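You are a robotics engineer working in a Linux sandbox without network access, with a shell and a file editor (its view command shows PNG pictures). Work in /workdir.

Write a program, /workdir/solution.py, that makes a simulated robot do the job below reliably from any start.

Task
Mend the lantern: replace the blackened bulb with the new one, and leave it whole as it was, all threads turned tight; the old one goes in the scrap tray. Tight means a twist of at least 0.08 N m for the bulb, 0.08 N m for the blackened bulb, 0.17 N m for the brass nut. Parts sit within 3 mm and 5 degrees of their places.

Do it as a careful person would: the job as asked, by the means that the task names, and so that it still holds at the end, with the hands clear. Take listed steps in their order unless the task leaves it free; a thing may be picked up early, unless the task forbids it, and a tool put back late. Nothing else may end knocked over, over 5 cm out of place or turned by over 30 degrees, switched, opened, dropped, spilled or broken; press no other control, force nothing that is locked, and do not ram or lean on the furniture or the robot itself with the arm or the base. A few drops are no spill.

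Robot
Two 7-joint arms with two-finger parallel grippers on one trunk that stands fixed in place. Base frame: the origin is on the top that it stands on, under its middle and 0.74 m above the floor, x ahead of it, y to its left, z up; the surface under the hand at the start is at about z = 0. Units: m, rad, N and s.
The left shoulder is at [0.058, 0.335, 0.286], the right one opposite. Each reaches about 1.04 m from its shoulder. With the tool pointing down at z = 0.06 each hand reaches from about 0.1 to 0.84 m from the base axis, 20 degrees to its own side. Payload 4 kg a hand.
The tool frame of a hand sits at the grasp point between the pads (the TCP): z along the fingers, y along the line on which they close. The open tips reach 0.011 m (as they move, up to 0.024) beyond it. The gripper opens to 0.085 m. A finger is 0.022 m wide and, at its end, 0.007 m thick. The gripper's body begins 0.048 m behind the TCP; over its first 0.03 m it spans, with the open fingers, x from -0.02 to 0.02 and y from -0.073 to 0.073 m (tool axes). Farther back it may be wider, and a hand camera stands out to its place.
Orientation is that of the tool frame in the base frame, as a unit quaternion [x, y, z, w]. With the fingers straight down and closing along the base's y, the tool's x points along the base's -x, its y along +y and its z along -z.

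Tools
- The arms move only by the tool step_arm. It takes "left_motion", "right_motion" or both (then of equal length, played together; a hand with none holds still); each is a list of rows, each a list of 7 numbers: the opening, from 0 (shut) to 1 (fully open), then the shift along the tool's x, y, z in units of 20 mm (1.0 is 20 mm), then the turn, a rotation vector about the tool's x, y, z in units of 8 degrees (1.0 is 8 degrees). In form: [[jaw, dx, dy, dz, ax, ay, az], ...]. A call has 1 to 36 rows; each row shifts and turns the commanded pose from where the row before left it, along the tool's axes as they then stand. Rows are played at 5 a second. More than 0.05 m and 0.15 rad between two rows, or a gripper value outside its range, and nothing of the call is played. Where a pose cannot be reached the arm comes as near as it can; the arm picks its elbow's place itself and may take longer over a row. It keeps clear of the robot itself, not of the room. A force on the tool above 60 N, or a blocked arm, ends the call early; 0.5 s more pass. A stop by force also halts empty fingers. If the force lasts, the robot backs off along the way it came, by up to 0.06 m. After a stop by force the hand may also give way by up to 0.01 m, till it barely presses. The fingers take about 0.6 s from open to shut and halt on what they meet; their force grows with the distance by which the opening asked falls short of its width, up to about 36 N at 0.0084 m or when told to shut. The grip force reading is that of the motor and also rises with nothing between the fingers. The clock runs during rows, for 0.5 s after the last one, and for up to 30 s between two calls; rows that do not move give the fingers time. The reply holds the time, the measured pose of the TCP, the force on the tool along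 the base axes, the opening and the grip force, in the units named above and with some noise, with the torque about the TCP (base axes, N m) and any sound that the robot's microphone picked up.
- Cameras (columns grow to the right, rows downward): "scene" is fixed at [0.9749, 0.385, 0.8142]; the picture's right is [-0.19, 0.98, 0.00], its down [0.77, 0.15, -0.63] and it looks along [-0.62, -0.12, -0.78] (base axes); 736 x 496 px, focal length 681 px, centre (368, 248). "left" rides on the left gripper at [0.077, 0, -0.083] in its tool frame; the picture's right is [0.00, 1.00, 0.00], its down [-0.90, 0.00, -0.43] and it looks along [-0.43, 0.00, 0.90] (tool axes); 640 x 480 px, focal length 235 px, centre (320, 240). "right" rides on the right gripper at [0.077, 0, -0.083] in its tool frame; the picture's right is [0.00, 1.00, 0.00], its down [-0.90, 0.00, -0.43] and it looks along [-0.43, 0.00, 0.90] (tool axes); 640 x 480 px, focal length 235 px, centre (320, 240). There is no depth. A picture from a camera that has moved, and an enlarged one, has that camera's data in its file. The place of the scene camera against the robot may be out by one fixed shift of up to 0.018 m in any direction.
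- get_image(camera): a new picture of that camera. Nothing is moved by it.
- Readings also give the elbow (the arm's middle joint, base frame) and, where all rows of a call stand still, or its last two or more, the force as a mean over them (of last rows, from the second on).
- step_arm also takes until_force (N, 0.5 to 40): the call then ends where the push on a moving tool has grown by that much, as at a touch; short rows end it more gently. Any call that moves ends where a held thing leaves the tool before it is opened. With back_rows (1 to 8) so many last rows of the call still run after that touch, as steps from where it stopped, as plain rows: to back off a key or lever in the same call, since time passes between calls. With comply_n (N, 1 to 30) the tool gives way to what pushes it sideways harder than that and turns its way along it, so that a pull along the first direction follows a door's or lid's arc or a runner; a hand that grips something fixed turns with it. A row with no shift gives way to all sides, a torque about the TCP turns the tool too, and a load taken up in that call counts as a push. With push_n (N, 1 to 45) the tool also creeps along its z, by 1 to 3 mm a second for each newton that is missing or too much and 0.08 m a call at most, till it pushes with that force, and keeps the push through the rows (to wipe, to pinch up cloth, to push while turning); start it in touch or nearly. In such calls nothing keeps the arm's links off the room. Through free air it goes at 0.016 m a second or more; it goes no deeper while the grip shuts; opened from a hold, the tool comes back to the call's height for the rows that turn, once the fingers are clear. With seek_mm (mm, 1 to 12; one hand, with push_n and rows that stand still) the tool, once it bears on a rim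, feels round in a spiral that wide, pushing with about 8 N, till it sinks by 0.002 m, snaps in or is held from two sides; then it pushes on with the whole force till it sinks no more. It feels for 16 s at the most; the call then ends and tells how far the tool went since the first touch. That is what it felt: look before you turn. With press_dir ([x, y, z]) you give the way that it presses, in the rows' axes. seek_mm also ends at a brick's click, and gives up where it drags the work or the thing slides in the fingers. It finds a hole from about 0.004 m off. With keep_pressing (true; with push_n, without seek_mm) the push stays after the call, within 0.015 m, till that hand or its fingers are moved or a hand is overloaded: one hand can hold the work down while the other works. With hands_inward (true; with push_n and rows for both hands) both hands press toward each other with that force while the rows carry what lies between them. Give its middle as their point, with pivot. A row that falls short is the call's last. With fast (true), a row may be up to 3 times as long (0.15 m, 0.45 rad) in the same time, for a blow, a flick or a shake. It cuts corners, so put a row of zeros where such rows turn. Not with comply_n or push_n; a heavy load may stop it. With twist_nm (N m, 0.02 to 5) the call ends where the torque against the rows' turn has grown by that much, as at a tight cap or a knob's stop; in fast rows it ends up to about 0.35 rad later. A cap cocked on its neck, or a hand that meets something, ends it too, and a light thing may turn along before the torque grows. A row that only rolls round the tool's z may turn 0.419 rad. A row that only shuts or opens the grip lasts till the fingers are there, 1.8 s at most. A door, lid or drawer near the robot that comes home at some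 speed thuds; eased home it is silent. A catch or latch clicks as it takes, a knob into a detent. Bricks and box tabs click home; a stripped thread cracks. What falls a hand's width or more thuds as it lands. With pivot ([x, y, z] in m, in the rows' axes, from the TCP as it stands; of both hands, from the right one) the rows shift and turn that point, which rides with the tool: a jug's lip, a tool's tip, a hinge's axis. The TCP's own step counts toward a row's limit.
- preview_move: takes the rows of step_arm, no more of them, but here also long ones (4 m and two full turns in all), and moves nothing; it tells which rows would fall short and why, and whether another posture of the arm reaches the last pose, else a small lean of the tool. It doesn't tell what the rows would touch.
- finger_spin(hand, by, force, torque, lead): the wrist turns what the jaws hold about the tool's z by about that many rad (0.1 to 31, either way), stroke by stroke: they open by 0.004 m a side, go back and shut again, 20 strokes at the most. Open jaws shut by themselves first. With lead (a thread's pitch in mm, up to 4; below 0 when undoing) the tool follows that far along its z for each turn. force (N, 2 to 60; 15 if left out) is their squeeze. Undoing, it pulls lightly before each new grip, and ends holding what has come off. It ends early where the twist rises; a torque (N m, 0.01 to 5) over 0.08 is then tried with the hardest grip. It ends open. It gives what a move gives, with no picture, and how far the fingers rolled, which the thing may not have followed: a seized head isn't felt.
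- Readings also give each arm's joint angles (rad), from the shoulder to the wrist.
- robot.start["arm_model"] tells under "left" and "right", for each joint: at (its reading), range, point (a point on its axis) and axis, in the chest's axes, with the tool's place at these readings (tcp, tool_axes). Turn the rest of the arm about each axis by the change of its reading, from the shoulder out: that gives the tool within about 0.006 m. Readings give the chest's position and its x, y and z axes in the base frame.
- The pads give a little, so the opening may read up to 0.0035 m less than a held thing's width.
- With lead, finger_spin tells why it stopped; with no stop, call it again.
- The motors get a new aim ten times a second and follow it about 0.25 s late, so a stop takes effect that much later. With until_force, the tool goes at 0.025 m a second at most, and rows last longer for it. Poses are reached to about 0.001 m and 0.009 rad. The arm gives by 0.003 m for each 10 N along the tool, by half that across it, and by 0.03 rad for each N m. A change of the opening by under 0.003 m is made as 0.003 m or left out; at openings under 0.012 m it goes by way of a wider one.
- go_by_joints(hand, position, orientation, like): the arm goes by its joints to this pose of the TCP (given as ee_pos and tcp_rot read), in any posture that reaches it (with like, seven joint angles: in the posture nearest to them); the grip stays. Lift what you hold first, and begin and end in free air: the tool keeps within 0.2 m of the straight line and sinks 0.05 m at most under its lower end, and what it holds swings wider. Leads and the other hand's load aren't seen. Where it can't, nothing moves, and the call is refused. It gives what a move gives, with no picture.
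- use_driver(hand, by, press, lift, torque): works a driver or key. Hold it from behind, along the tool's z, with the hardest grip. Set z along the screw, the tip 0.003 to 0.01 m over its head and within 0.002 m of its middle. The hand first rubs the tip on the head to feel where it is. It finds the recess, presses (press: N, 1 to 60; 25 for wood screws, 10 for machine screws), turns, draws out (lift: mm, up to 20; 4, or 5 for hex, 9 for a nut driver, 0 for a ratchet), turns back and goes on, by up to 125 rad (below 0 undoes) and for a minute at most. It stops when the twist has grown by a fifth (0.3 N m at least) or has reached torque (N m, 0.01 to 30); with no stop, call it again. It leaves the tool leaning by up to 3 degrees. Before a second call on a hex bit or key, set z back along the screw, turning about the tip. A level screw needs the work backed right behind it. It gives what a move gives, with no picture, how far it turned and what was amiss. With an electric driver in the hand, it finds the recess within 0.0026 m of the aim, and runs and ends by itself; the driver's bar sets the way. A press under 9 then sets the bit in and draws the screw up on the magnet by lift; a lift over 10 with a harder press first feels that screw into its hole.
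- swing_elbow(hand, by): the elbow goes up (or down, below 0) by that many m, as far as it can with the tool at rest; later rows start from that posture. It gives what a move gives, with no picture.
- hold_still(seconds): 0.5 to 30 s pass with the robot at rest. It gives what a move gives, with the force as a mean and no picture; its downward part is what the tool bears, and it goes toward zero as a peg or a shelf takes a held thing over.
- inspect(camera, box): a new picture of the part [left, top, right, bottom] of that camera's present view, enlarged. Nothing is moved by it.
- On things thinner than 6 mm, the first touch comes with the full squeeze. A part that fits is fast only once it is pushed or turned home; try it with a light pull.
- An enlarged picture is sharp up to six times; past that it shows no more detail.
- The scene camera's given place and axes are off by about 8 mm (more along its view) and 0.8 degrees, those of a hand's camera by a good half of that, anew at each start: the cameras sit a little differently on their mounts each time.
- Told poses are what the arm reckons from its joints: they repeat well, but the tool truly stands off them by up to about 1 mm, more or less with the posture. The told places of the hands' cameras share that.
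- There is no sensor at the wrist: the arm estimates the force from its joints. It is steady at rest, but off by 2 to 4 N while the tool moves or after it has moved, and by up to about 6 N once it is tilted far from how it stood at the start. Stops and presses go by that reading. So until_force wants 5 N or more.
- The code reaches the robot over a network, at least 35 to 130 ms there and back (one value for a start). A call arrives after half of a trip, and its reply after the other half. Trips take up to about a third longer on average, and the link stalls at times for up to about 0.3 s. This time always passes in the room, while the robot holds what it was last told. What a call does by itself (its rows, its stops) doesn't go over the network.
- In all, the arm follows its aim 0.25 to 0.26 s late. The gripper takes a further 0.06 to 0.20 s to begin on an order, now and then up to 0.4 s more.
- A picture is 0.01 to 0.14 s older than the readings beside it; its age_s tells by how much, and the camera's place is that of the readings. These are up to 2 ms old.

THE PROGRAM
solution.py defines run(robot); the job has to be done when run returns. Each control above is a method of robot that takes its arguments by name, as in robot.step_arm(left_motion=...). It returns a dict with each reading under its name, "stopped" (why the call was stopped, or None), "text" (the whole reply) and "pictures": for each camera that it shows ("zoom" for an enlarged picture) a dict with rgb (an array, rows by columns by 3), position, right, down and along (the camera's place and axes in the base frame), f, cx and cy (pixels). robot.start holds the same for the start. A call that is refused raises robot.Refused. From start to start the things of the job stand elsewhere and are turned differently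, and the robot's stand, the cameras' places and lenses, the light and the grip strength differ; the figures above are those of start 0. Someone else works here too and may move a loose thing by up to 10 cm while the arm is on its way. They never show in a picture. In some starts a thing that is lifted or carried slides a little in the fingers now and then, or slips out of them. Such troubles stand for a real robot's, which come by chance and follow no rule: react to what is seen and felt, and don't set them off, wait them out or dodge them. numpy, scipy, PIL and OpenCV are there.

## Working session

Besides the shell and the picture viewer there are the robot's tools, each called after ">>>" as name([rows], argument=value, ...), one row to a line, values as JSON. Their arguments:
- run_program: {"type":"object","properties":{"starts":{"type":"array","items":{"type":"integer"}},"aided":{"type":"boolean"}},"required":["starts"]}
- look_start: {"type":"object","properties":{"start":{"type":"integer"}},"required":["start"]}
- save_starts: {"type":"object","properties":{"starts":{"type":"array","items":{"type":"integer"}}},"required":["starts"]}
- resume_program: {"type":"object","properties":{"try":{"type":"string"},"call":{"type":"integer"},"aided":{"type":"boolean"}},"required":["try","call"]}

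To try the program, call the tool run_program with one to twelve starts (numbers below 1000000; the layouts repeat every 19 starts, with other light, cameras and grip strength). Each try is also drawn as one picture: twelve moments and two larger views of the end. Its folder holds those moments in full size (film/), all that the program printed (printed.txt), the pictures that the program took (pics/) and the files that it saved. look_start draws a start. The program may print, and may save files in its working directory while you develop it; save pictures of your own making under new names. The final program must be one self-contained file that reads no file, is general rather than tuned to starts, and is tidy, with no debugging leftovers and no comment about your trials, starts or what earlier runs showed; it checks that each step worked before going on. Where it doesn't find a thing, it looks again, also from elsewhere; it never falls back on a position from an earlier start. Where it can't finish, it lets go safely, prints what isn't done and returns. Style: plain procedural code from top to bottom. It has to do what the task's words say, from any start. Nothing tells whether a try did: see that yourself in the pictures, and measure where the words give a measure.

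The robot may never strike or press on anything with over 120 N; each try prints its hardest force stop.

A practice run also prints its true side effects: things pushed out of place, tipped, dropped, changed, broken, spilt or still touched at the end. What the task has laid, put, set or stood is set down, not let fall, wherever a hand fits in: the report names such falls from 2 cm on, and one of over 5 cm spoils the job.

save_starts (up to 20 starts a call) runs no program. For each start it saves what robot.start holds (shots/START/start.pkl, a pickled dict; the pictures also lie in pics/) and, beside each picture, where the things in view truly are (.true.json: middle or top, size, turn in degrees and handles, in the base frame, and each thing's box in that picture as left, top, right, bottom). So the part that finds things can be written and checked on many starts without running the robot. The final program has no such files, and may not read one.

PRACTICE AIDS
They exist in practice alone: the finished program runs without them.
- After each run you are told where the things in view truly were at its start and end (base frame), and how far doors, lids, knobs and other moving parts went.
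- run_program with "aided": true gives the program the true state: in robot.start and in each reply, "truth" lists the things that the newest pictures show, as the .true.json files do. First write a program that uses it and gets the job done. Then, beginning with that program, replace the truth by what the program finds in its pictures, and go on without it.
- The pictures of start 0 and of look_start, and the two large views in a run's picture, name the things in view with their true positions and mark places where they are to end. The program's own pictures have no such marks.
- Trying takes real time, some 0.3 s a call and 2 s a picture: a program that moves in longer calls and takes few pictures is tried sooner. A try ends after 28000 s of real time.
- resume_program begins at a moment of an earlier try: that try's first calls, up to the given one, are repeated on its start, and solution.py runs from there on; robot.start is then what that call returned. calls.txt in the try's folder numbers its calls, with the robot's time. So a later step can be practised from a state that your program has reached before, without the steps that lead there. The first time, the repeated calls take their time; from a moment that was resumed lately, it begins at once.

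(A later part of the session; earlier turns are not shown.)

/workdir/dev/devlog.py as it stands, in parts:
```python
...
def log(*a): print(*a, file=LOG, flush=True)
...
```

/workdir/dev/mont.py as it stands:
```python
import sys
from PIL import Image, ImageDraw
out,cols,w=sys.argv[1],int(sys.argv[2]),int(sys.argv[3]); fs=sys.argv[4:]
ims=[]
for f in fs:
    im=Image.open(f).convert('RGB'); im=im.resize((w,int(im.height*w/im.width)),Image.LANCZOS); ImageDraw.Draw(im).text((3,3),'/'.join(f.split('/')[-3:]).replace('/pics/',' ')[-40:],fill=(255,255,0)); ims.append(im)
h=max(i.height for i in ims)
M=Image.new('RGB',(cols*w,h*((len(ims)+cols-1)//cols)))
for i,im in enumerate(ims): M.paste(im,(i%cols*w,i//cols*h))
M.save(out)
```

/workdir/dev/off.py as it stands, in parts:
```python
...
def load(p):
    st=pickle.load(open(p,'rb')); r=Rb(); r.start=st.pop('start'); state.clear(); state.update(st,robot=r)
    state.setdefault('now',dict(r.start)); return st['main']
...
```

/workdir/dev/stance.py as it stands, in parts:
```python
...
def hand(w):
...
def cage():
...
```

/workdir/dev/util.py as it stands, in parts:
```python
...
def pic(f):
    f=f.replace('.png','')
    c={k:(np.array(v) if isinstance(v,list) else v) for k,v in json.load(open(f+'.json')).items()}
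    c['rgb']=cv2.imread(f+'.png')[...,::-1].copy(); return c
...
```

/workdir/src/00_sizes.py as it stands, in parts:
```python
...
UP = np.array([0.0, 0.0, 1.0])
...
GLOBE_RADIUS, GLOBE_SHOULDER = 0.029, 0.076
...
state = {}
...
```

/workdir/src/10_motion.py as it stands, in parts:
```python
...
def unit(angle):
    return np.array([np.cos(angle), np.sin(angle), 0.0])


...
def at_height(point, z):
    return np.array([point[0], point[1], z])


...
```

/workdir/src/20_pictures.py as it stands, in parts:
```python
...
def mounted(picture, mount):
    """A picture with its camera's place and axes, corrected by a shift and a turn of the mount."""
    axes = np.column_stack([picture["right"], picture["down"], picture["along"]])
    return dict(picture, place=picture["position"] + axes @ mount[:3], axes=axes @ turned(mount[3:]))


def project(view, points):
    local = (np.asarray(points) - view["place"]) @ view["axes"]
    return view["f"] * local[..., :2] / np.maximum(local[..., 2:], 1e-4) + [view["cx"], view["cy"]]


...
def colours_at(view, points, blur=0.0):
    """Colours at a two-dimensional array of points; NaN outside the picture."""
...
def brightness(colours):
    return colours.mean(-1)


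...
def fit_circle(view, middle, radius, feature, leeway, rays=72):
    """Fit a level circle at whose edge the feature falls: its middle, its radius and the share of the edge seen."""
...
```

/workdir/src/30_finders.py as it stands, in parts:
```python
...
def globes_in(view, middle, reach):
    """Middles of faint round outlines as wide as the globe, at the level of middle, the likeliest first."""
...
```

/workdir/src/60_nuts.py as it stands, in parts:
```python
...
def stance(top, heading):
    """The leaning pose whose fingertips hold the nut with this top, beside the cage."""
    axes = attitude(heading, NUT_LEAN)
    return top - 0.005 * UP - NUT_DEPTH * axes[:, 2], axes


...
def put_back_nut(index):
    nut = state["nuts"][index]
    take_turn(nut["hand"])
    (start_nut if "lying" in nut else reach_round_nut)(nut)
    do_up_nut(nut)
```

View /tmp/m.png

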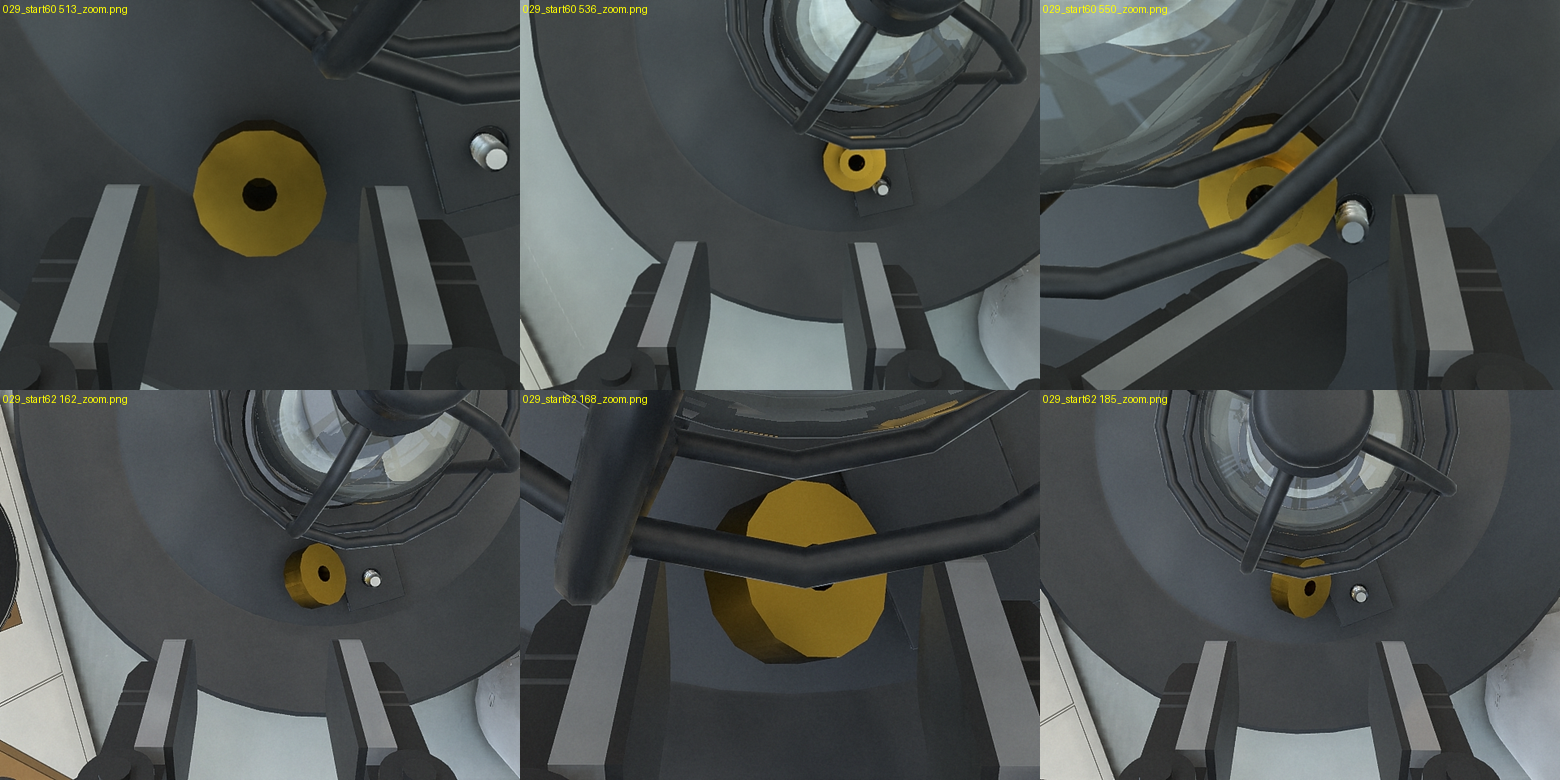

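```bash
cd /workdir; cat > dev/slides.py <<'E'
import re,glob,sys,numpy as np
for d in sorted(sum([glob.glob('runs/%s_start*'%r) for r in sys.argv[1:]],[])):
    try: L=open(d+'/log.txt').read().split('\n')
    except: continue
    last={}; t0=0
    for l in L:
        m=re.match(r'(\d+) (\S+) [lr] t(\d+) (\S+) (\S+) (\S+) y(\S+) l(\S+) .* w([\d.]+)/(\d+)',l)
        if not m: continue
        if 'set_opening<grip' in l: last={}; t0=int(m.group(3)); z0=float(m.group(6))
        held=int(m.group(10))>8 or 'left the tool' in l
        if 'let_go' in l or 'spin' in l or 'tighten' in l or 'stroke' in l: last={}; continue
        for k,c,t,h in re.findall(r'\{(\w+) \[([^]]*)\] y-?\d+ t(\d+) hand\[([^]]*)\]',l):
            h=np.array(h.split(),float)
            if k in last and (held or last[k][1]) and np.linalg.norm(h-last[k][0])>2.5 and 'feel_down' not in l and 'land' not in l or (k in last and 'left the tool' in l):
                print(d[5:],m.group(1),m.group(2)[:34],k,(h-last[k][0]).round(1),'t+%d'%(int(m.group(3))-t0),'dz%.0f'%(float(m.group(6))-z0),'w%s/%s'%(m.group(9),m.group(10)),'tilt',t,'OUT' if 'left the tool' in l else '')
            last[k]=(h,held)
E
python3 dev/slides.py 011 013 014 015 021 022 026 029 | cut -c1-150
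```

```text
014_start6 253 try_travel<travel_to_any<stand_new bulb [-4.   0.1  3.2] t+10 dz134 w32.3/26 tilt 31 
015_start6 269 try_travel<travel_to_any<put_back_ globe [-14.6   1.1  -2.7] t+6 dz156 w57.3/21 tilt 27 
015_start6 270 put_back_globe globe [-10.6  -0.3 -10.4] t+9 dz120 w57.0/20 tilt 56 
021_start15 251 stand_new_bulb bulb [ 3.5 -0.9 15.6] t+2 dz20 w31.1/20 tilt 84 
021_start6 153 carry_nut<park_nut<take_off_nut nut1 [-1.6  0.3  2.4] t+2 dz15 w23.7/24 tilt 1 
021_start6 341 try_travel<travel_to_any<put_back_ cage [0.1 0.8 5.6] t+8 dz185 w21.1/37 tilt 0 
022_start39 332 try_travel<travel_to_any<put_back_ cage [17.9 -8.2 23.7] t+3 dz35 w12.4/0 tilt 16 
022_start41 324 lower_into<put_back_cage cage [-0.1  0.2  2.6] t+12 dz79 w21.6/31 tilt 0 
022_start49 357 try_travel<travel_to_any<put_back_ cage [-0.6 -0.8  4.8] t+7 dz186 w21.3/34 tilt 0 
022_start50 265 try_travel<travel_to_any<stand_new bulb [4.9 1.  9.4] t+7 dz155 w31.6/22 tilt 11 
022_start50 330 try_travel<travel_to_any<put_back_ globe [-0.7 -0.6  4. ] t+8 dz183 w56.8/21 tilt 0 
022_start55 236 try_travel<travel_to_any<lay_in_tr old [ 1.9 -0.2  3.4] t+20 dz-44 w32.1/19 tilt 45 
022_start55 323 try_travel<travel_to_any<put_back_ cage [-0.5 -0.1  6.8] t+7 dz187 w21.3/37 tilt 1 
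026_start48 263 try_travel<travel_to_any<stand_new bulb [1.7 0.4 3.4] t+10 dz155 w32.3/36 tilt 2 
026_start56 354 lower_into<put_back_cage cage [ 0.1 -0.3  4.1] t+14 dz78 w21.7/43 tilt 0 
026_start57 208 try_travel<travel_to_any<lay_in_tr old [1.3 0.4 2.6] t+16 dz-45 w32.0/25 tilt 45 
026_start63 180 try_travel<travel_to_any<set_aside globe [ 0.1 -0.4  4.5] t+8 dz-20 w56.9/18 tilt 0 
026_start70 237 try_travel<travel_to_any<look_from old [ 0.  -0.2  4.1] t+12 dz54 w32.1/21 tilt 1 
026_start70 600 try_travel<travel_to_any<put_back_ cage [-0.1  0.  11.3] t+6 dz183 w20.7/28 tilt 0 
026_start70 746 try_travel<travel_to_any<put_back_ cage [ 0.1 -0.1  2.5] t+7 dz183 w21.6/31 tilt 0 
026_start70 816 try_travel<travel_to_any<set_aside cage [ 0.2 -0.7  5.8] t+99 dz34 w20.7/30 tilt 2 
029_start60 471 carry_nut<start_nut<put_back_nut nut0 [ 5.7 17.2 19.2] t+2 dz23 w24.4/0 tilt 102 
029_start60 472 carry_nut<start_nut<put_back_nut nut0 [ 6.5 11.   4.2] t+2 dz23 w17.7/0 tilt 180 OUT
029_start62 121 carry_nut<park_nut<take_off_nut nut0 [-0.4 19.4 22.2] t+3 dz14 w17.7/0 tilt 46 OUT
029_start64 238 try_travel<travel_to_any<lay_in_tr old [-0.1 -0.2  4.4] t+22 dz-34 w31.9/37 tilt 47 
029_start64 334 try_travel<travel_to_any<put_back_ cage [-1.  -0.4  5.2] t+7 dz184 w21.1/31 tilt 0 
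029_start65 323 lower_into<put_back_globe globe [0.1 0.3 5.2] t+14 dz74 w57.0/22 tilt 0 
029_start66 211 set_aside<take_off_globe globe [ 0.2  0.5 15.9] t+2 dz18 w57.6/25 tilt 0 
029_start67 266 try_travel<travel_to_any<stand_new bulb [1.7 0.2 3.6] t+9 dz154 w32.4/30 tilt 2 
029_start69 248 straighten<mind_posture<travel_to_ old [-1.   0.5  3. ] t+15 dz215 w32.0/27 tilt 0 
029_start70 240 straighten<mind_posture<travel_to_ old [-0.4  0.2  3.8] t+15 dz214 w32.1/21 tilt 0 
029_start70 365 try_travel<travel_to_any<put_back_ cage [-0.8  0.   5.1] t+7 dz184 w21.6/29 tilt 0 
029_start76 203 try_travel<travel_to_any<look_from old [-0.6  0.8  3.9] t+9 dz55 w32.0/21 tilt 0 
```

```bash
cd /workdir; P=runs/029_start59/pics; python3 dev/mont.py /tmp/m.png 3 520 $P/337_zoom.png $P/340_zoom.png $P/349_zoom.png; cat dev/t1.py; cat > /tmp/t10.py <<'E'
exec(open("dev/off.py").read())
load('runs/029_start59/state_286_put_back_globe.pkl')
spot=at_height(state['spots']['globe'],GLOBE_SHOULDER); print(spot)
for n,reach in ((340,0.13),(349,0.2)):
    v=pic('runs/029_start59/pics/%d_zoom'%n); v=mounted(v,state['mount']['right'])
    gs=globes_in(v,spot,reach); print(n,gs,[fit_circle(v, g, GLOBE_RADIUS, lambda colours: -brightness(colours), 0.003) for g in gs])
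E
python3 /tmp/t10.py
```

```text
import glob,pickle,json,sys,warnings
sys.path.insert(0,'/workdir/dev')
for f in sorted(glob.glob('/workdir/src/[0-4]*.py')): exec(open(f).read())
from util import pic
np.set_printoptions(precision=2,suppress=True,linewidth=200)
A=np.array([0.3889,0.2475,0]);B=np.array([0.2475,-0.3889,0])
def lant(s): return (A,np.radians(45)) if s%19 in (0,6) else (B,np.radians(-45))
[ 0.12 -0.02  0.08]
340 [array([0.2 , 0.04, 0.08]), array([ 0.2 , -0.07,  0.08]), array([ 0.06, -0.  ,  0.08])] [(array([0.2 , 0.04, 0.08]), np.float64(0.0291743948825684), np.float64(0.3472222222222222)), (array([ 0.2 , -0.07,  0.08]), np.float64(0.027169704119705623), np.float64(0.3472222222222222)), (array([0.05, 0.  , 0.08]), np.float64(0.030752858343682236), np.float64(0.19444444444444445))]
349 [array([0.2 , 0.04, 0.08]), array([0.05, 0.  , 0.08]), array([ 0.2 , -0.07,  0.08])] [(array([0.2 , 0.04, 0.08]), np.float64(0.02906249780973085), np.float64(0.3194444444444444)), (array([0.05, 0.  , 0.08]), np.float64(0.03059946997586208), np.float64(0.19444444444444445)), (array([ 0.2 , -0.06,  0.08]), np.float64(0.02602089405500628), np.float64(0.375))]
```

View /tmp/m.png

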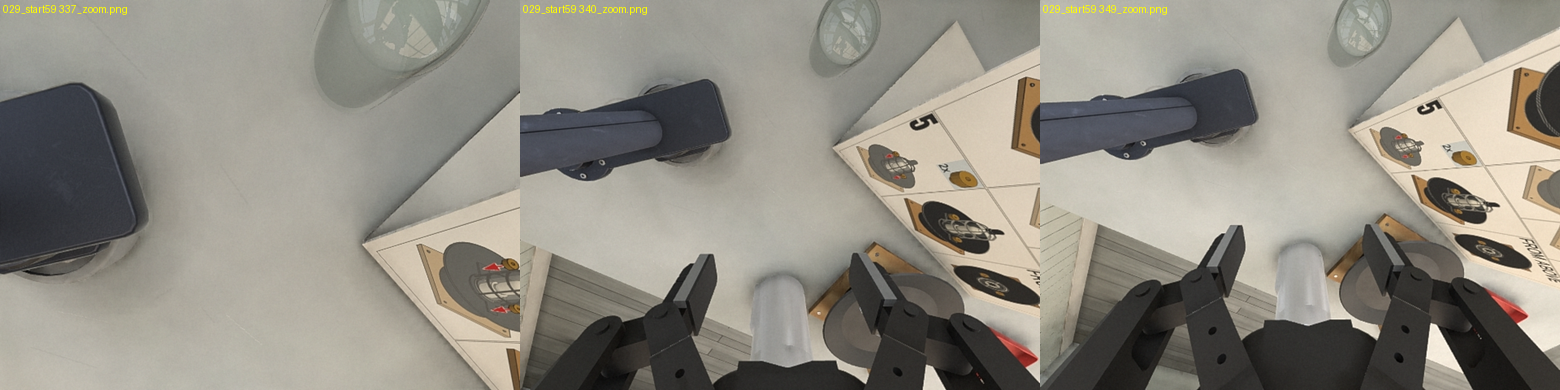

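```bash
cd /workdir; for d in runs/02[269]_start*; do grep "feel_down<land<lower_into" $d/log.txt | grep " l1[45] " | grep " w2[345]" | awk -v d=$d '{printf "%s ", $7} END {print d}'; done | cut -c1-150 | head -40; sed -n '/## put_back_nut/,/stroke_nut/p' runs/029_start61/log.txt | sed 's/ q\[[^]]*\]//' | cut -c1-190 | head -26
```

```text
95.9 94.6 runs/022_start38
94.6 95.6 runs/022_start39
94.7 95.6 runs/022_start40
95.0 95.4 runs/022_start41
95.8 95.6 runs/022_start44
95.2 94.4 runs/022_start47
runs/022_start49
95.2 93.7 runs/022_start50
runs/022_start51
94.9 94.5 runs/022_start52
95.6 94.3 runs/022_start54
94.8 94.9 runs/022_start55
95.0 94.5 runs/026_start42
95.3 94.3 runs/026_start43
95.1 runs/026_start45
94.5 94.1 runs/026_start46
94.7 95.1 runs/026_start48
94.9 94.4 runs/026_start53
94.3 94.6 runs/026_start56
94.1 94.0 runs/026_start57
94.1 94.5 runs/026_start58
94.8 95.0 runs/026_start63
94.8 94.4 runs/026_start68
runs/026_start70
95.7 94.2 runs/029_start45
runs/029_start59
94.2 runs/029_start60
95.8 94.2 runs/029_start61
runs/029_start62
95.1 94.6 runs/029_start64
95.0 95.4 runs/029_start65
96.2 96.2 94.3 94.8 runs/029_start66
94.8 95.1 runs/029_start67
runs/029_start69
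94.8 93.8 runs/029_start70
93.9 94.5 runs/029_start76
## put_back_nut at call 358 t874
359 set_opening<let_go<fetch_nut r t875 247.6 -389.0 244.3 y-135 l0 F[-2  0 -1] M-0.16 w31.6/0 e-0
361 try_travel<travel_to_any<travel r t877 258.6 -466.1 207.3 y-62 l15 F[-2  3  0] M-0.16 w31.6/0 e2
362 try_travel<travel_to_any<travel r t878 258.1 -464.5 115.8 y-62 l15 F[-2  4 -1] M-0.13 w31.6/0 e3
363 pic
  = see_nut ([ 0.2562 -0.4616  0.0726], [ 0.2562 -0.4617  0.0723], 0.01233)
365 try_travel<travel_to_any<travel r t880 258.1 -464.7 204.1 y-62 l15 F[-1  2  0] M-0.09 w31.6/0 e1
366 try_travel<travel_to_any<travel r t881 258.7 -466.2 204.7 y-62 l15 F[-3  3 -1] M-0.19 w31.6/0 e1
367 try_travel<travel_to_any<travel r t882 258.7 -465.9 105.1 y-62 l15 F[-4  2 -1] M-0.14 w31.6/0 e2
368 pic
  = see_nut ([ 0.256  -0.4615  0.072 ], [ 0.256  -0.4614  0.0726], 0.01225)
369 close_in<fetch_nut<start_nut r t883 258.4 -465.8 105.7 y-62 l15 F[-3  2 -1] M-0.17 w31.6/0 e1
370 close_in<fetch_nut<start_nut r t884 258.0 -465.9 85.6 y-62 l15 F[-2  2  1] M-0.23 w31.6/0 e-0
371 set_opening<grip<grip_nut r t885 258.1 -465.9 85.7 y-62 l15 F[-2  2  4] M-0.18 w23.5/35 e-0 {nut1 [ 256 -462   64] y-134 t1 hand[-1.2 -0.1 22.1]}
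372 carry_nut<start_nut<put_back_nut r t886 258.1 -466.1 107.8 y-62 l15 F[-2  2 -3] M-0.22 w23.5/35 e-2 {nut1 [ 256 -462   86] y-134 t1 hand[-1.  -0.  22.3]}
373 carry_nut<start_nut<put_back_nut r t888 294.6 -440.4 108.5 y-88 l15 F[-4  2 -1] M-0.21 w23.5/35 e-1 {nut1 [ 294 -435   87] y-160 t1 hand[-0.3 -0.3 22.2]}
374 pic {nut1 [ 294 -435   87] y-159 t1 hand[-0.3 -0.3 22.2]}
  = see_nut ([ 0.294  -0.4359  0.0942], [ 0.294  -0.4356  0.0951], 0.01220)
375 lower_into<start_nut<put_back_nut r t889 293.4 -439.1 110.0 y-86 l15 F[-2  2 -2] M-0.28 w23.5/34 e-2 {nut1 [ 293 -434   88] y-159 t1 hand[-0.8 -0.1 22.6]}
376 land<lower_into<start_nut r t890 293.6 -439.4 109.9 y-86 l15 F[-2  2 -2] M-0.28 w23.5/35 e-2 {nut1 [ 294 -434   88] y-159 t1 hand[-0.5  0.7 22.5]}
377 land<lower_into<start_nut r t890 293.6 -440.7 108.8 y-87 l15 F[-2  2  0] M-0.23 w23.5/35 e-2 {nut1 [ 294 -435   87] y-159 t1 hand[-0.2  0.7 22.5]}
378 land<lower_into<start_nut r t891 295.0 -439.3 109.4 y-87 l15 F[-2  2 -3] M-0.22 w23.5/35 e-1 {nut1 [ 295 -434   88] y-159 t0 hand[-0.3  0.3 22. ]}
379 land<lower_into<start_nut r t892 293.8 -440.6 109.5 y-87 l15 F[-2  2 -3] M-0.33 w23.5/35 e-2 {nut1 [ 293 -435   88] y-159 t1 hand[-0.2 -0.5 22.2]}
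380 feel_down<land<lower_into r t894 293.9 -440.4 95.8 y-87 l15 F[-3  2 -1] M-0.34 w23.5/35 e-2 !row 9 (right hand): force {nut1 [ 294 -435   73] y-159 t0 hand[-0.8  0.3 23.4]}
381 set_opening<let_go<start_nut r t896 292.8 -440.4 96.5 y-87 l15 F[-2  2 -2] M-0.22 w32.1/0 e-2 {nut1 [ 294 -436   73] y-160 t0 hand[-1.9  1.5 23.8]}
382 stroke_nut<start_nut<put_back_nut r t897 296.7 -439.9 94.9 y-62 l15 F[-3  3 -1] M-0.20 w32.1/0 e-4
```

```bash
cd /workdir; cat > /tmp/t10.py <<'E'
exec(open("dev/off.py").read())
np.set_printoptions(precision=4)
import glob
load(sorted(glob.glob('runs/029_start60/state_*put_back_nut.pkl'))[-1])
obs=[(513,(490.5,152)),(536,(363,190.5)),(550,(313,231))]
vs=[mounted(pic('runs/029_start60/pics/%d_zoom'%n),state['mount']['left']) for n,_ in obs]
r=least_squares(lambda x:np.concatenate([project(v,x)-np.array(p)*v['rgb'].shape[1]/520 for v,(_,p) in zip(vs,obs)]),[0.2,-0.34,0.068])
print(r.x,r.fun,state['nuts'][0]['stud'])
E
python3 /tmp/t10.py; grep -n "RAISE" runs/029_start6[46]/log.txt | cut -c1-200
```

```text
[ 0.2009 -0.3418  0.0663] [ 0.7009  1.7898 -2.5442 -3.3357  0.4813 -0.3795] [ 0.1998 -0.3418  0.075 ]
runs/029_start64/log.txt:397:  RAISE put_back_cage Misfit('a part does not go into its seat') ['wrapped', 'put_back_cage', 'lower_into']
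runs/029_start66/log.txt:272:  RAISE fit_new_bulb Misfit('the new bulb has to be laid where it is easier to take') ['wrapped', 'fit_new_bulb', 'stand_new_bulb']
runs/029_start66/log.txt:425:  RAISE put_back_cage Misfit('a part does not go into its seat') ['wrapped', 'put_back_cage', 'lower_into']
```

```bash
cd /workdir; cp -r src old/src_029; cat > /tmp/t10.py <<'E'
exec(open("dev/off.py").read())
np.set_printoptions(precision=4)
load(sorted(glob.glob('runs/029_start60/state_*put_back_nut.pkl'))[-1])
v=mounted(pic('runs/029_start60/pics/536_zoom'),state['mount']['left'])
L=state['lantern']
for ang in (60,80,170,190):
    r=np.arange(0.06,0.125,0.001); pts=at_height(L,0.056)+r[:,None]*unit(np.radians(ang))
    b=brightness(colours_at(v,pts[None],2.0))[0]; print(ang,[(round(x*1000),round(float(y))) for x,y in zip(r,b)][14:40])
import stance as S
from scipy.spatial import cKDTree
C=S.cage(); H=S.hand(0.032)
for r in (0.066,0.07,0.074):
  for d in (21,0):
    for ang in (38,):
        top=r*unit(np.radians(ang))+0.0695*UP; p,a=stance(top,np.radians(ang-d))
        cl={k:round(1000*(cKDTree(v@a.T+p).query(C[:,:3])[0]-C[:,3]).min(),1) for k,v in H.items()}
        f=H['finger']@a.T+p; i=f[:,2].argmin(); low=f[f[:,2]<f[i,2]+0.0005]
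        print(r,d,cl,'lowest',f[i,2].round(4),'r',np.hypot(low[:,0],low[:,1]).max().round(4))
E
python3 /tmp/t10.py
```

```text
60 [(74, 79), (75, 80), (76, 80), (77, 80), (78, 79), (79, 79), (80, 79), (81, 78), (82, 77), (83, 76), (84, 74), (85, 72), (86, 70), (87, 68), (88, 67), (89, 67), (90, 67), (91, 67), (92, 67), (93, 68), (94, 69), (95, 69), (96, 69), (97, 69), (98, 68), (99, 69)]
80 [(74, 70), (75, 71), (76, 71), (77, 71), (78, 70), (79, 70), (80, 70), (81, 70), (82, 68), (83, 67), (84, 66), (85, 68), (86, 70), (87, 68), (88, 67), (89, 67), (90, 68), (91, 68), (92, 68), (93, 69), (94, 69), (95, 69), (96, 69), (97, 69), (98, 69), (99, 68)]Traceback (most recent call last):
  File "/tmp/t10.py", line 8, in <module>
    b=brightness(colours_at(v,pts[None],2.0))[0]; print(ang,[(round(x*1000),round(float(y))) for x,y in zip(r,b)][14:40])
                                                                            ~~~~~^^^^^^^^^^
ValueError: cannot convert float NaN to integer
```

```bash
cd /workdir && wc -l src/*.py && cat src/00_sizes.py src/10_motion.py
```

```text
   57 src/00_sizes.py
  293 src/10_motion.py
  127 src/20_pictures.py
  181 src/30_finders.py
  248 src/50_common.py
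  244 src/60_nuts.py
  351 src/70_parts.py
   37 src/90_run.py
 1538 total
"""Mend the lantern: nuts, cage and globe off, bulb exchanged, everything back and tight."""
import cv2
import numpy as np
from scipy import ndimage
from scipy.optimize import least_squares
from scipy.spatial.transform import Rotation

UP = np.array([0.0, 0.0, 1.0])
FULL_OPENING = 0.085
ROW_SHIFT, ROW_TURN = 0.02, np.radians(8)
UPPER_ARM, FOREARM, WRIST_TO_TOOL = 0.421, 0.314, 0.31
MAP_CELL, MAP_REACH, CLEARANCE = 0.004, 1.4, 0.035

# Sizes of the parts, and their heights over the table in the whole lantern.
DISH_RADIUS, DISH_TOP, DISH_FLOOR = 0.121, 0.068, 0.056
STUD_RADIUS = 0.066
NUT_RADIUS, NUT_TOP, NUT_THREAD, NUT_PITCH = 0.01237, 0.075, 0.0062, 0.001
TAB_THICKNESS, TAB_HOLE, KNOB_WIDTH = 0.003, 0.0035, 0.0215
GLOBE_RADIUS, GLOBE_SHOULDER = 0.029, 0.076
BULB_RADIUS, BULB_LENGTH, BULB_GLASS, BULB_PITCH = 0.0165, 0.079, 0.053, 0.0036
GLASS_ALONG, GLASS_RADII = [-0.0265, -0.0183, 0.013, 0.0165, 0.0195, 0.0265], [0.0125, 0.0165, 0.0165, 0.0153, 0.013, 0.0045]
BULB_SEATED, BULB_LOOSE, SOCKET_TOP = 0.058, 0.070, 0.086
TRAY_TOP, TRAY_FLOOR, BLOCK_TOP = 0.03, 0.004, 0.026
LEAFLET_LENGTH, LEAFLET_DEPTH, LEAFLET_TOP = 0.42, 0.2, 0.27

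# The middle of the lantern as (radius, top) steps, by its topmost part; and a part on the table as (radius, top).
STAGES = {"socket": [(0.021, SOCKET_TOP)], "bulb": [(0.025, BULB_LOOSE + BULB_LENGTH)], "globe": [(GLOBE_RADIUS, 0.15)],
          "cage": [(0.045, 0.15), (0.03, 0.165), (0.013, 0.184)]}
ON_TABLE = {"bulb": (0.05, 2 * BULB_RADIUS), "globe": (0.045, 0.094), "cage": (0.08, 0.128)}

# How the parts are held: the tool's height over the part's foot, and the jaws' openings.
CAGE_HOLD, GLOBE_HOLD, BULB_HOLD = 0.137, 0.072, 0.071
NUT_LEAN, NUT_DEPTH, NUT_SWEEP = np.radians(15), 0.019, np.radians([10, 17, 42])
NUT_CLEAR, NUT_ROLL, NUT_GRIP, NUT_SQUEEZE = 0.032, 0.028, 0.018, 0.014
BULB_CLEAR, BULB_GRIP, TRAY_LEAN = 0.046, 0.026, np.radians(48)
GLOBE_CLEAR, GLOBE_GRIP = 0.08, 0.052
CAGE_CLEAR, CAGE_GRIP = 0.05, 0.012

state = {}


class Trouble(Exception):
    """A step did not work."""


class NoWay(Trouble):
    """The hand gets to none of the poses that would do."""


class Slipped(Trouble):
    """The fingers do not hold what they should."""


class Misfit(Slipped):
    """What the fingers hold does not go into its place."""


# ---------------------------------------------------------------- geometry

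def unit(angle):
    return np.array([np.cos(angle), np.sin(angle), 0.0])


def heading_of(vector):
    return np.arctan2(vector[1], vector[0])


def wrap(angle):
    return (angle + np.pi) % (2 * np.pi) - np.pi


def at_height(point, z):
    return np.array([point[0], point[1], z])


def gap(a, b):
    return np.hypot(a[..., 0] - b[..., 0], a[..., 1] - b[..., 1])


def turned(vector):
    return Rotation.from_rotvec(vector).as_matrix()


def turn_of(matrix):
    return Rotation.from_matrix(matrix).as_rotvec()


def attitude(heading, lean=0.0):
    """Fingers down, the camera away from heading, the wrist leaning toward it."""
    return turned(heading * UP) @ np.diag([-1.0, 1.0, -1.0]) @ turned([0.0, lean, 0.0])


def heading_and_swing(axes):
    pivot = np.cross(-UP, axes[:, 2])
    sine = np.linalg.norm(pivot)
    swing = pivot / max(sine, 1e-9) * np.arctan2(sine, -axes[2, 2])
    return heading_of((turned(-swing) @ axes)[:, 1]) - np.pi / 2, swing


def circle(middle, radius, count=24):
    return np.array([middle + radius * unit(2 * np.pi * i / count) for i in range(count)])


def lattice(low, high):
    sides = [np.linspace(a, b, 2 + int((b - a) / 0.012)) for a, b in zip(low, high)]
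    return np.stack(np.meshgrid(*sides), -1).reshape(-1, 3)


def disc(radius, cell, size=None):
    steps = np.arange(-round((size or radius) / cell), round((size or radius) / cell) + 1) * cell
    return (np.hypot(*np.meshgrid(steps, steps)) <= radius).astype(np.float32)


# ---------------------------------------------------------------- moving

def command(control, **arguments):
    reply = getattr(state["robot"], control)(**arguments)
    state["now"].update(reply)
    return reply


def reading(hand, name):
    return np.array(state["now"][f"{hand}_{name}"])


def pose(hand):
    return reading(hand, "ee_pos"), Rotation.from_quat(reading(hand, "tcp_rot")).as_matrix()


def shoulder(hand):
    points = state["robot"].start["arm_model"][hand]["point"]
    return at_height(points[0], points[1][2]) + state["now"]["chest position"]


def rows_along(start, path, longest, widest=0.147):
    """Rows through (place, axes, opening) points, in whole steps of 0.1 mm and 1 mrad."""
    place, axes = start
    rows = []
    for goal, goal_axes, opening in path:
        count = max(np.linalg.norm(goal - place) / longest, np.linalg.norm(turn_of(axes.T @ goal_axes)) / widest)
        for left in range(max(1, int(np.ceil(count))), 0, -1):
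            shift = np.round(axes.T @ (goal - place) / left, 4)
            turn = np.round(turn_of(axes.T @ goal_axes) / left, 3)
            place, axes = place + axes @ shift, axes @ turned(turn)
            rows.append([float(x) for x in (opening / FULL_OPENING, *shift / ROW_SHIFT, *turn / ROW_TURN)])
    return rows


def follow(hand, path, start=None, longest=0.04, **options):
    """Play a path; true if it ended at the touch or twist that was asked for."""
    rows = rows_along(start or pose(hand), path, longest)
    state["opening"][hand] = path[-1][2]
    for first in range(0, len(rows), 36):
        reply = command("step_arm", **{f"{hand}_motion": rows[first:first + 36]}, **options)
        why = reply["stopped"] or ""
        if "left the tool" in why:
            raise Slipped(f"the {hand} hand lost what it held")
        if "out of reach" in reply["text"]:
            raise Trouble(f"the {hand} hand fell short of its path")
        if "asked" in why:
            return True
        if why:
            raise Trouble(why)
    return False


def move(hand, place, axes=None, opening=None, **options):
    axes = pose(hand)[1] if axes is None else axes
    return follow(hand, [(place, axes, state["opening"][hand] if opening is None else opening)], **options)


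def rise(hand, by, **options):
    return move(hand, pose(hand)[0] + by * UP, **options)


def set_opening(hand, opening):
    move(hand, *pose(hand), opening)
    return float(reading(hand, "gripper_width"))


def in_reach(hand, poses):
    rows = rows_along(pose(hand), [(*each, state["opening"][hand]) for each in poses], longest=9, widest=9)
    return "every row is in reach" in state["robot"].preview_move(**{f"{hand}_motion": rows})["text"]


def elbow_and_wrist(hand, place, axes):
    """Where these joints lie for a pose of the tool, with the elbow up."""
    wrist = place - WRIST_TO_TOOL * axes[:, 2]
    span = np.linalg.norm(wrist - shoulder(hand))
    out = (wrist - shoulder(hand)) / span
    up = (UP - out[2] * out) / np.sqrt(1 - out[2] ** 2)
    cosine = min(1.0, (UPPER_ARM ** 2 + span ** 2 - FOREARM ** 2) / (2 * UPPER_ARM * span))
    return shoulder(hand) + UPPER_ARM * (cosine * out + np.sqrt(1 - cosine ** 2) * up), wrist


def arm_spans(hand, place, axes):
    """Whether the wrist of this pose lies at a workable distance from the shoulder."""
    return 0.238 < np.linalg.norm(elbow_and_wrist(hand, place, axes)[1] - shoulder(hand)) < 0.728


def strain(hand, place, axes):
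    """Over 1 where this pose needs the arm folded or stretched far, or the wrist nearly straight, bent or twisted far."""
    elbow, wrist = elbow_and_wrist(hand, place, axes)
    span, aside = np.linalg.norm(wrist - shoulder(hand)), unit(heading_of(wrist - shoulder(hand)) + np.pi / 2)
    forearm = (wrist - elbow) / np.linalg.norm(wrist - elbow)
    hinge = np.cross(forearm, axes[:, 2]) / np.linalg.norm(np.cross(forearm, axes[:, 2]))
    bend, roll, twist = np.arccos(np.clip([forearm @ axes[:, 2], hinge @ aside, -hinge @ axes[:, 1]], -1, 1))
    return max(span / 0.69, 0.26 / span, abs(bend - 1.1) / 0.85, roll / 1.8, twist / 1.8)


def easy_headings(hand, place, count):
    """Headings all round, those that twist the wrist least at this place first."""
    turns = sorted((wrap(2 * np.pi * i / count) for i in range(count)), key=abs)
    return [heading_of(shoulder(hand) - place) + turn for turn in turns]


def upright_poses(hand, place, count=4):
    return [(place, attitude(heading)) for heading in easy_headings(hand, place, count)]


def within_reach(hand, place):
    """The nearest place at the same height that the hand reaches with its fingers down."""
    away, up = at_height(place - shoulder(hand), 0.0), place[2] + WRIST_TO_TOOL - shoulder(hand)[2]
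    distance = np.linalg.norm(away)
    return place + away * (np.clip(distance, 0.19, np.sqrt(0.71 ** 2 - up ** 2)) / distance - 1)


def straighten(hand):
    """Bring the arm back into its plain posture, high over the table."""
    place, axes = pose(hand)
    way_up = [(place + 0.06 * UP, axes), (within_reach(hand, at_height(place, 0.36)), axes)]
    if place[2] < 0.3:
        if not in_reach(hand, way_up):
            return
        follow(hand, [(*each, state["opening"][hand]) for each in way_up])
    bearing, sense = heading_of(state.get("lantern", place) - shoulder(hand)), 1 if hand == "right" else -1
    for distance in (0.42, 0.55, 0.3):
        for turn in (0.0, 1.5, -1.5):
            try:
                command("go_by_joints", hand=hand, like=[sense * bearing, 0.3, 0.0, 1.6, 0.0, 1.2, sense * turn],
                        position=list(at_height(shoulder(hand) + distance * unit(bearing), 0.36)),
                        orientation=list(Rotation.from_matrix(attitude(bearing + np.pi + turn)).as_quat()))
                return
            except state["robot"].Refused:
                continue


def keep_elbow_up(hand):
    if reading(hand, "elbow")[2] < elbow_and_wrist(hand, *pose(hand))[0][2] - 0.03:
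        command("swing_elbow", hand=hand, by=0.3)


def mind_posture(hand):
    """Keep the elbow up, and the shoulder and the wrist from staying turned over."""
    keep_elbow_up(hand)
    joints = reading(hand, "joint angles")
    if abs(joints[2]) > 1.5 or abs(joints[4]) > 2.2 or joints[5] < 0:
        straighten(hand)


# ---------------------------------------------------------------- keeping clear

def tip_reach(opening):
    return np.sqrt(0.0572 ** 2 - (opening / 2 - 0.0057) ** 2) - 0.0335


def hand_points(opening):
    """Points that fill the fingers, their links, the camera and the wrist, in the tool's frame."""
    tip, pad = tip_reach(opening), opening / 2
    half = np.vstack([lattice(*box) for box in (
        ((-0.011, pad, tip - 0.01), (0.011, pad + 0.008, tip)),
        ((-0.011, pad, tip - 0.044), (0.011, pad + 0.013, tip - 0.01)),
        ((-0.0135, 0, -0.04), (0.0135, pad + 0.031, tip - 0.044)),
        ((-0.0195, 0, -0.09), (0.0195, 0.06 + 0.155 * opening, -0.04)),
        ((-0.053, 0, -0.122), (0.098, 0.015, -0.084)),
        ((-0.0375, 0, -0.14), (0.0375, 0.0375, -0.103)),
        ((-0.05, 0, -0.36), (0.075, 0.05, -0.138)))])
    return np.vstack([half, half * [1, -1, 1]])


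def map_cells(points):
    return np.round((np.asarray(points)[:, :2] + MAP_REACH) / MAP_CELL).astype(np.int32)


def height_map(margin, without=()):
    """How high things stand over each cell of the table, each widened by the margin."""
    heights = np.zeros((round(2 * MAP_REACH / MAP_CELL),) * 2, np.float32)
    slabs = [slab for name, thing in state["things"].items() if name not in without for slab in thing]
    for outline, top in sorted(slabs, key=lambda slab: slab[1]):
        cv2.fillConvexPoly(heights, cv2.convexHull(map_cells(outline)), float(top))
    return cv2.dilate(heights, disc(margin, MAP_CELL).astype(np.uint8))


def headroom(heights, hand, points, place, axes):
    """How far these points of the hand stay over everything, and the forearm too, wherever the elbow swings."""
    elbow, wrist = elbow_and_wrist(hand, place, axes)
    out = (wrist - shoulder(hand)) / np.linalg.norm(wrist - shoulder(hand))
    forearms = np.vstack([np.linspace(wrist, wrist + turned(swing * out) @ (elbow - wrist), 12) for swing in (-0.8, 0.0, 0.8)])
    spots = np.vstack([place + points @ axes.T, *(forearms[:, None] + circle(-0.055 * UP, 0.06, 6))])
    columns, rows = map_cells(spots).T
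    return (spots[:, 2] - heights[rows, columns]).min()


def crossings(hand, start, goal):
    """Ways from one pose to another, in an arc about the shoulder: the wrist unwinding first, then round the other way."""
    (first, swing), (last, goal_swing) = heading_and_swing(start[1]), heading_and_swing(goal[1])
    (bearing, goal_bearing), ranges = zip(*((heading_of(p - shoulder(hand)), gap(p, shoulder(hand))) for p, _ in (start, goal)))
    sweep = wrap(goal_bearing - bearing)
    roll = reading(hand, "joint angles")[6] * (1 if hand == "right" else -1)
    best = wrap(last - goal_bearing - np.pi) - roll - wrap(first - bearing - np.pi - roll) + sweep
    for spin in (best, best - np.copysign(2 * np.pi, best)):
        count = max(gap(start[0], goal[0]) / 0.035, abs(spin) / 0.28, np.linalg.norm(goal_swing - swing) / 0.14)
        yield [(at_height(shoulder(hand) + np.interp(s, (0, 1), ranges) * unit(bearing + s * sweep), np.interp(s, (0, 1), (start[0][2], goal[0][2]))),
                turned(swing + s * (goal_swing - swing)) @ attitude(first + s * spin))
               for s in np.linspace(0, 1, 2 + min(int(count), 28))]


def try_travel(hand, place, axes, then=()):
    """Go up, over everything and down to a pose, if that and the poses after it are in reach."""
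    heights = height_map(0.012)
    points = np.vstack([hand_points(state["opening"][hand]), *state["load"][hand]])
    for way in crossings(hand, pose(hand), (place, axes)):
        least = ndimage.maximum_filter1d([p[2] + CLEARANCE - headroom(heights, hand, points, p, a) for p, a in way], 3)
        least = np.minimum(np.maximum.accumulate(least), np.maximum.accumulate(least[::-1])[::-1])
        way = [(at_height(p, max(p[2], z)), a) for (p, a), z in zip(way, least)]
        if least.max() < 0.5 and in_reach(hand, [*way, (place, axes), *then]):
            if way[0][0][2] > pose(hand)[0][2] + 0.002:
                move(hand, *way[0])
            follow(hand, [(*each, state["opening"][hand]) for each in way[1:]])
            if way[-1][0][2] > place[2] + 0.002:
                move(hand, place, axes)
            return True
    return False


def travel_to_any(hand, poses, above=0.0):
    """Travel to a height above the first of these poses that can be reached, and return that pose."""
    poses = sorted((each for each in poses if arm_spans(hand, *each)), key=lambda each: max(1.0, strain(hand, *each)))
    for ready in (mind_posture, straighten) if poses else ():
        ready(hand)
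        for place, axes in poses[:40]:
            if try_travel(hand, place + above * UP, axes, [(place, axes)]):
                return place, axes
    raise NoWay(f"the {hand} hand finds no clear way")


def travel(hand, place, axes, above=0.0):
    travel_to_any(hand, [(place, axes)], above)
```

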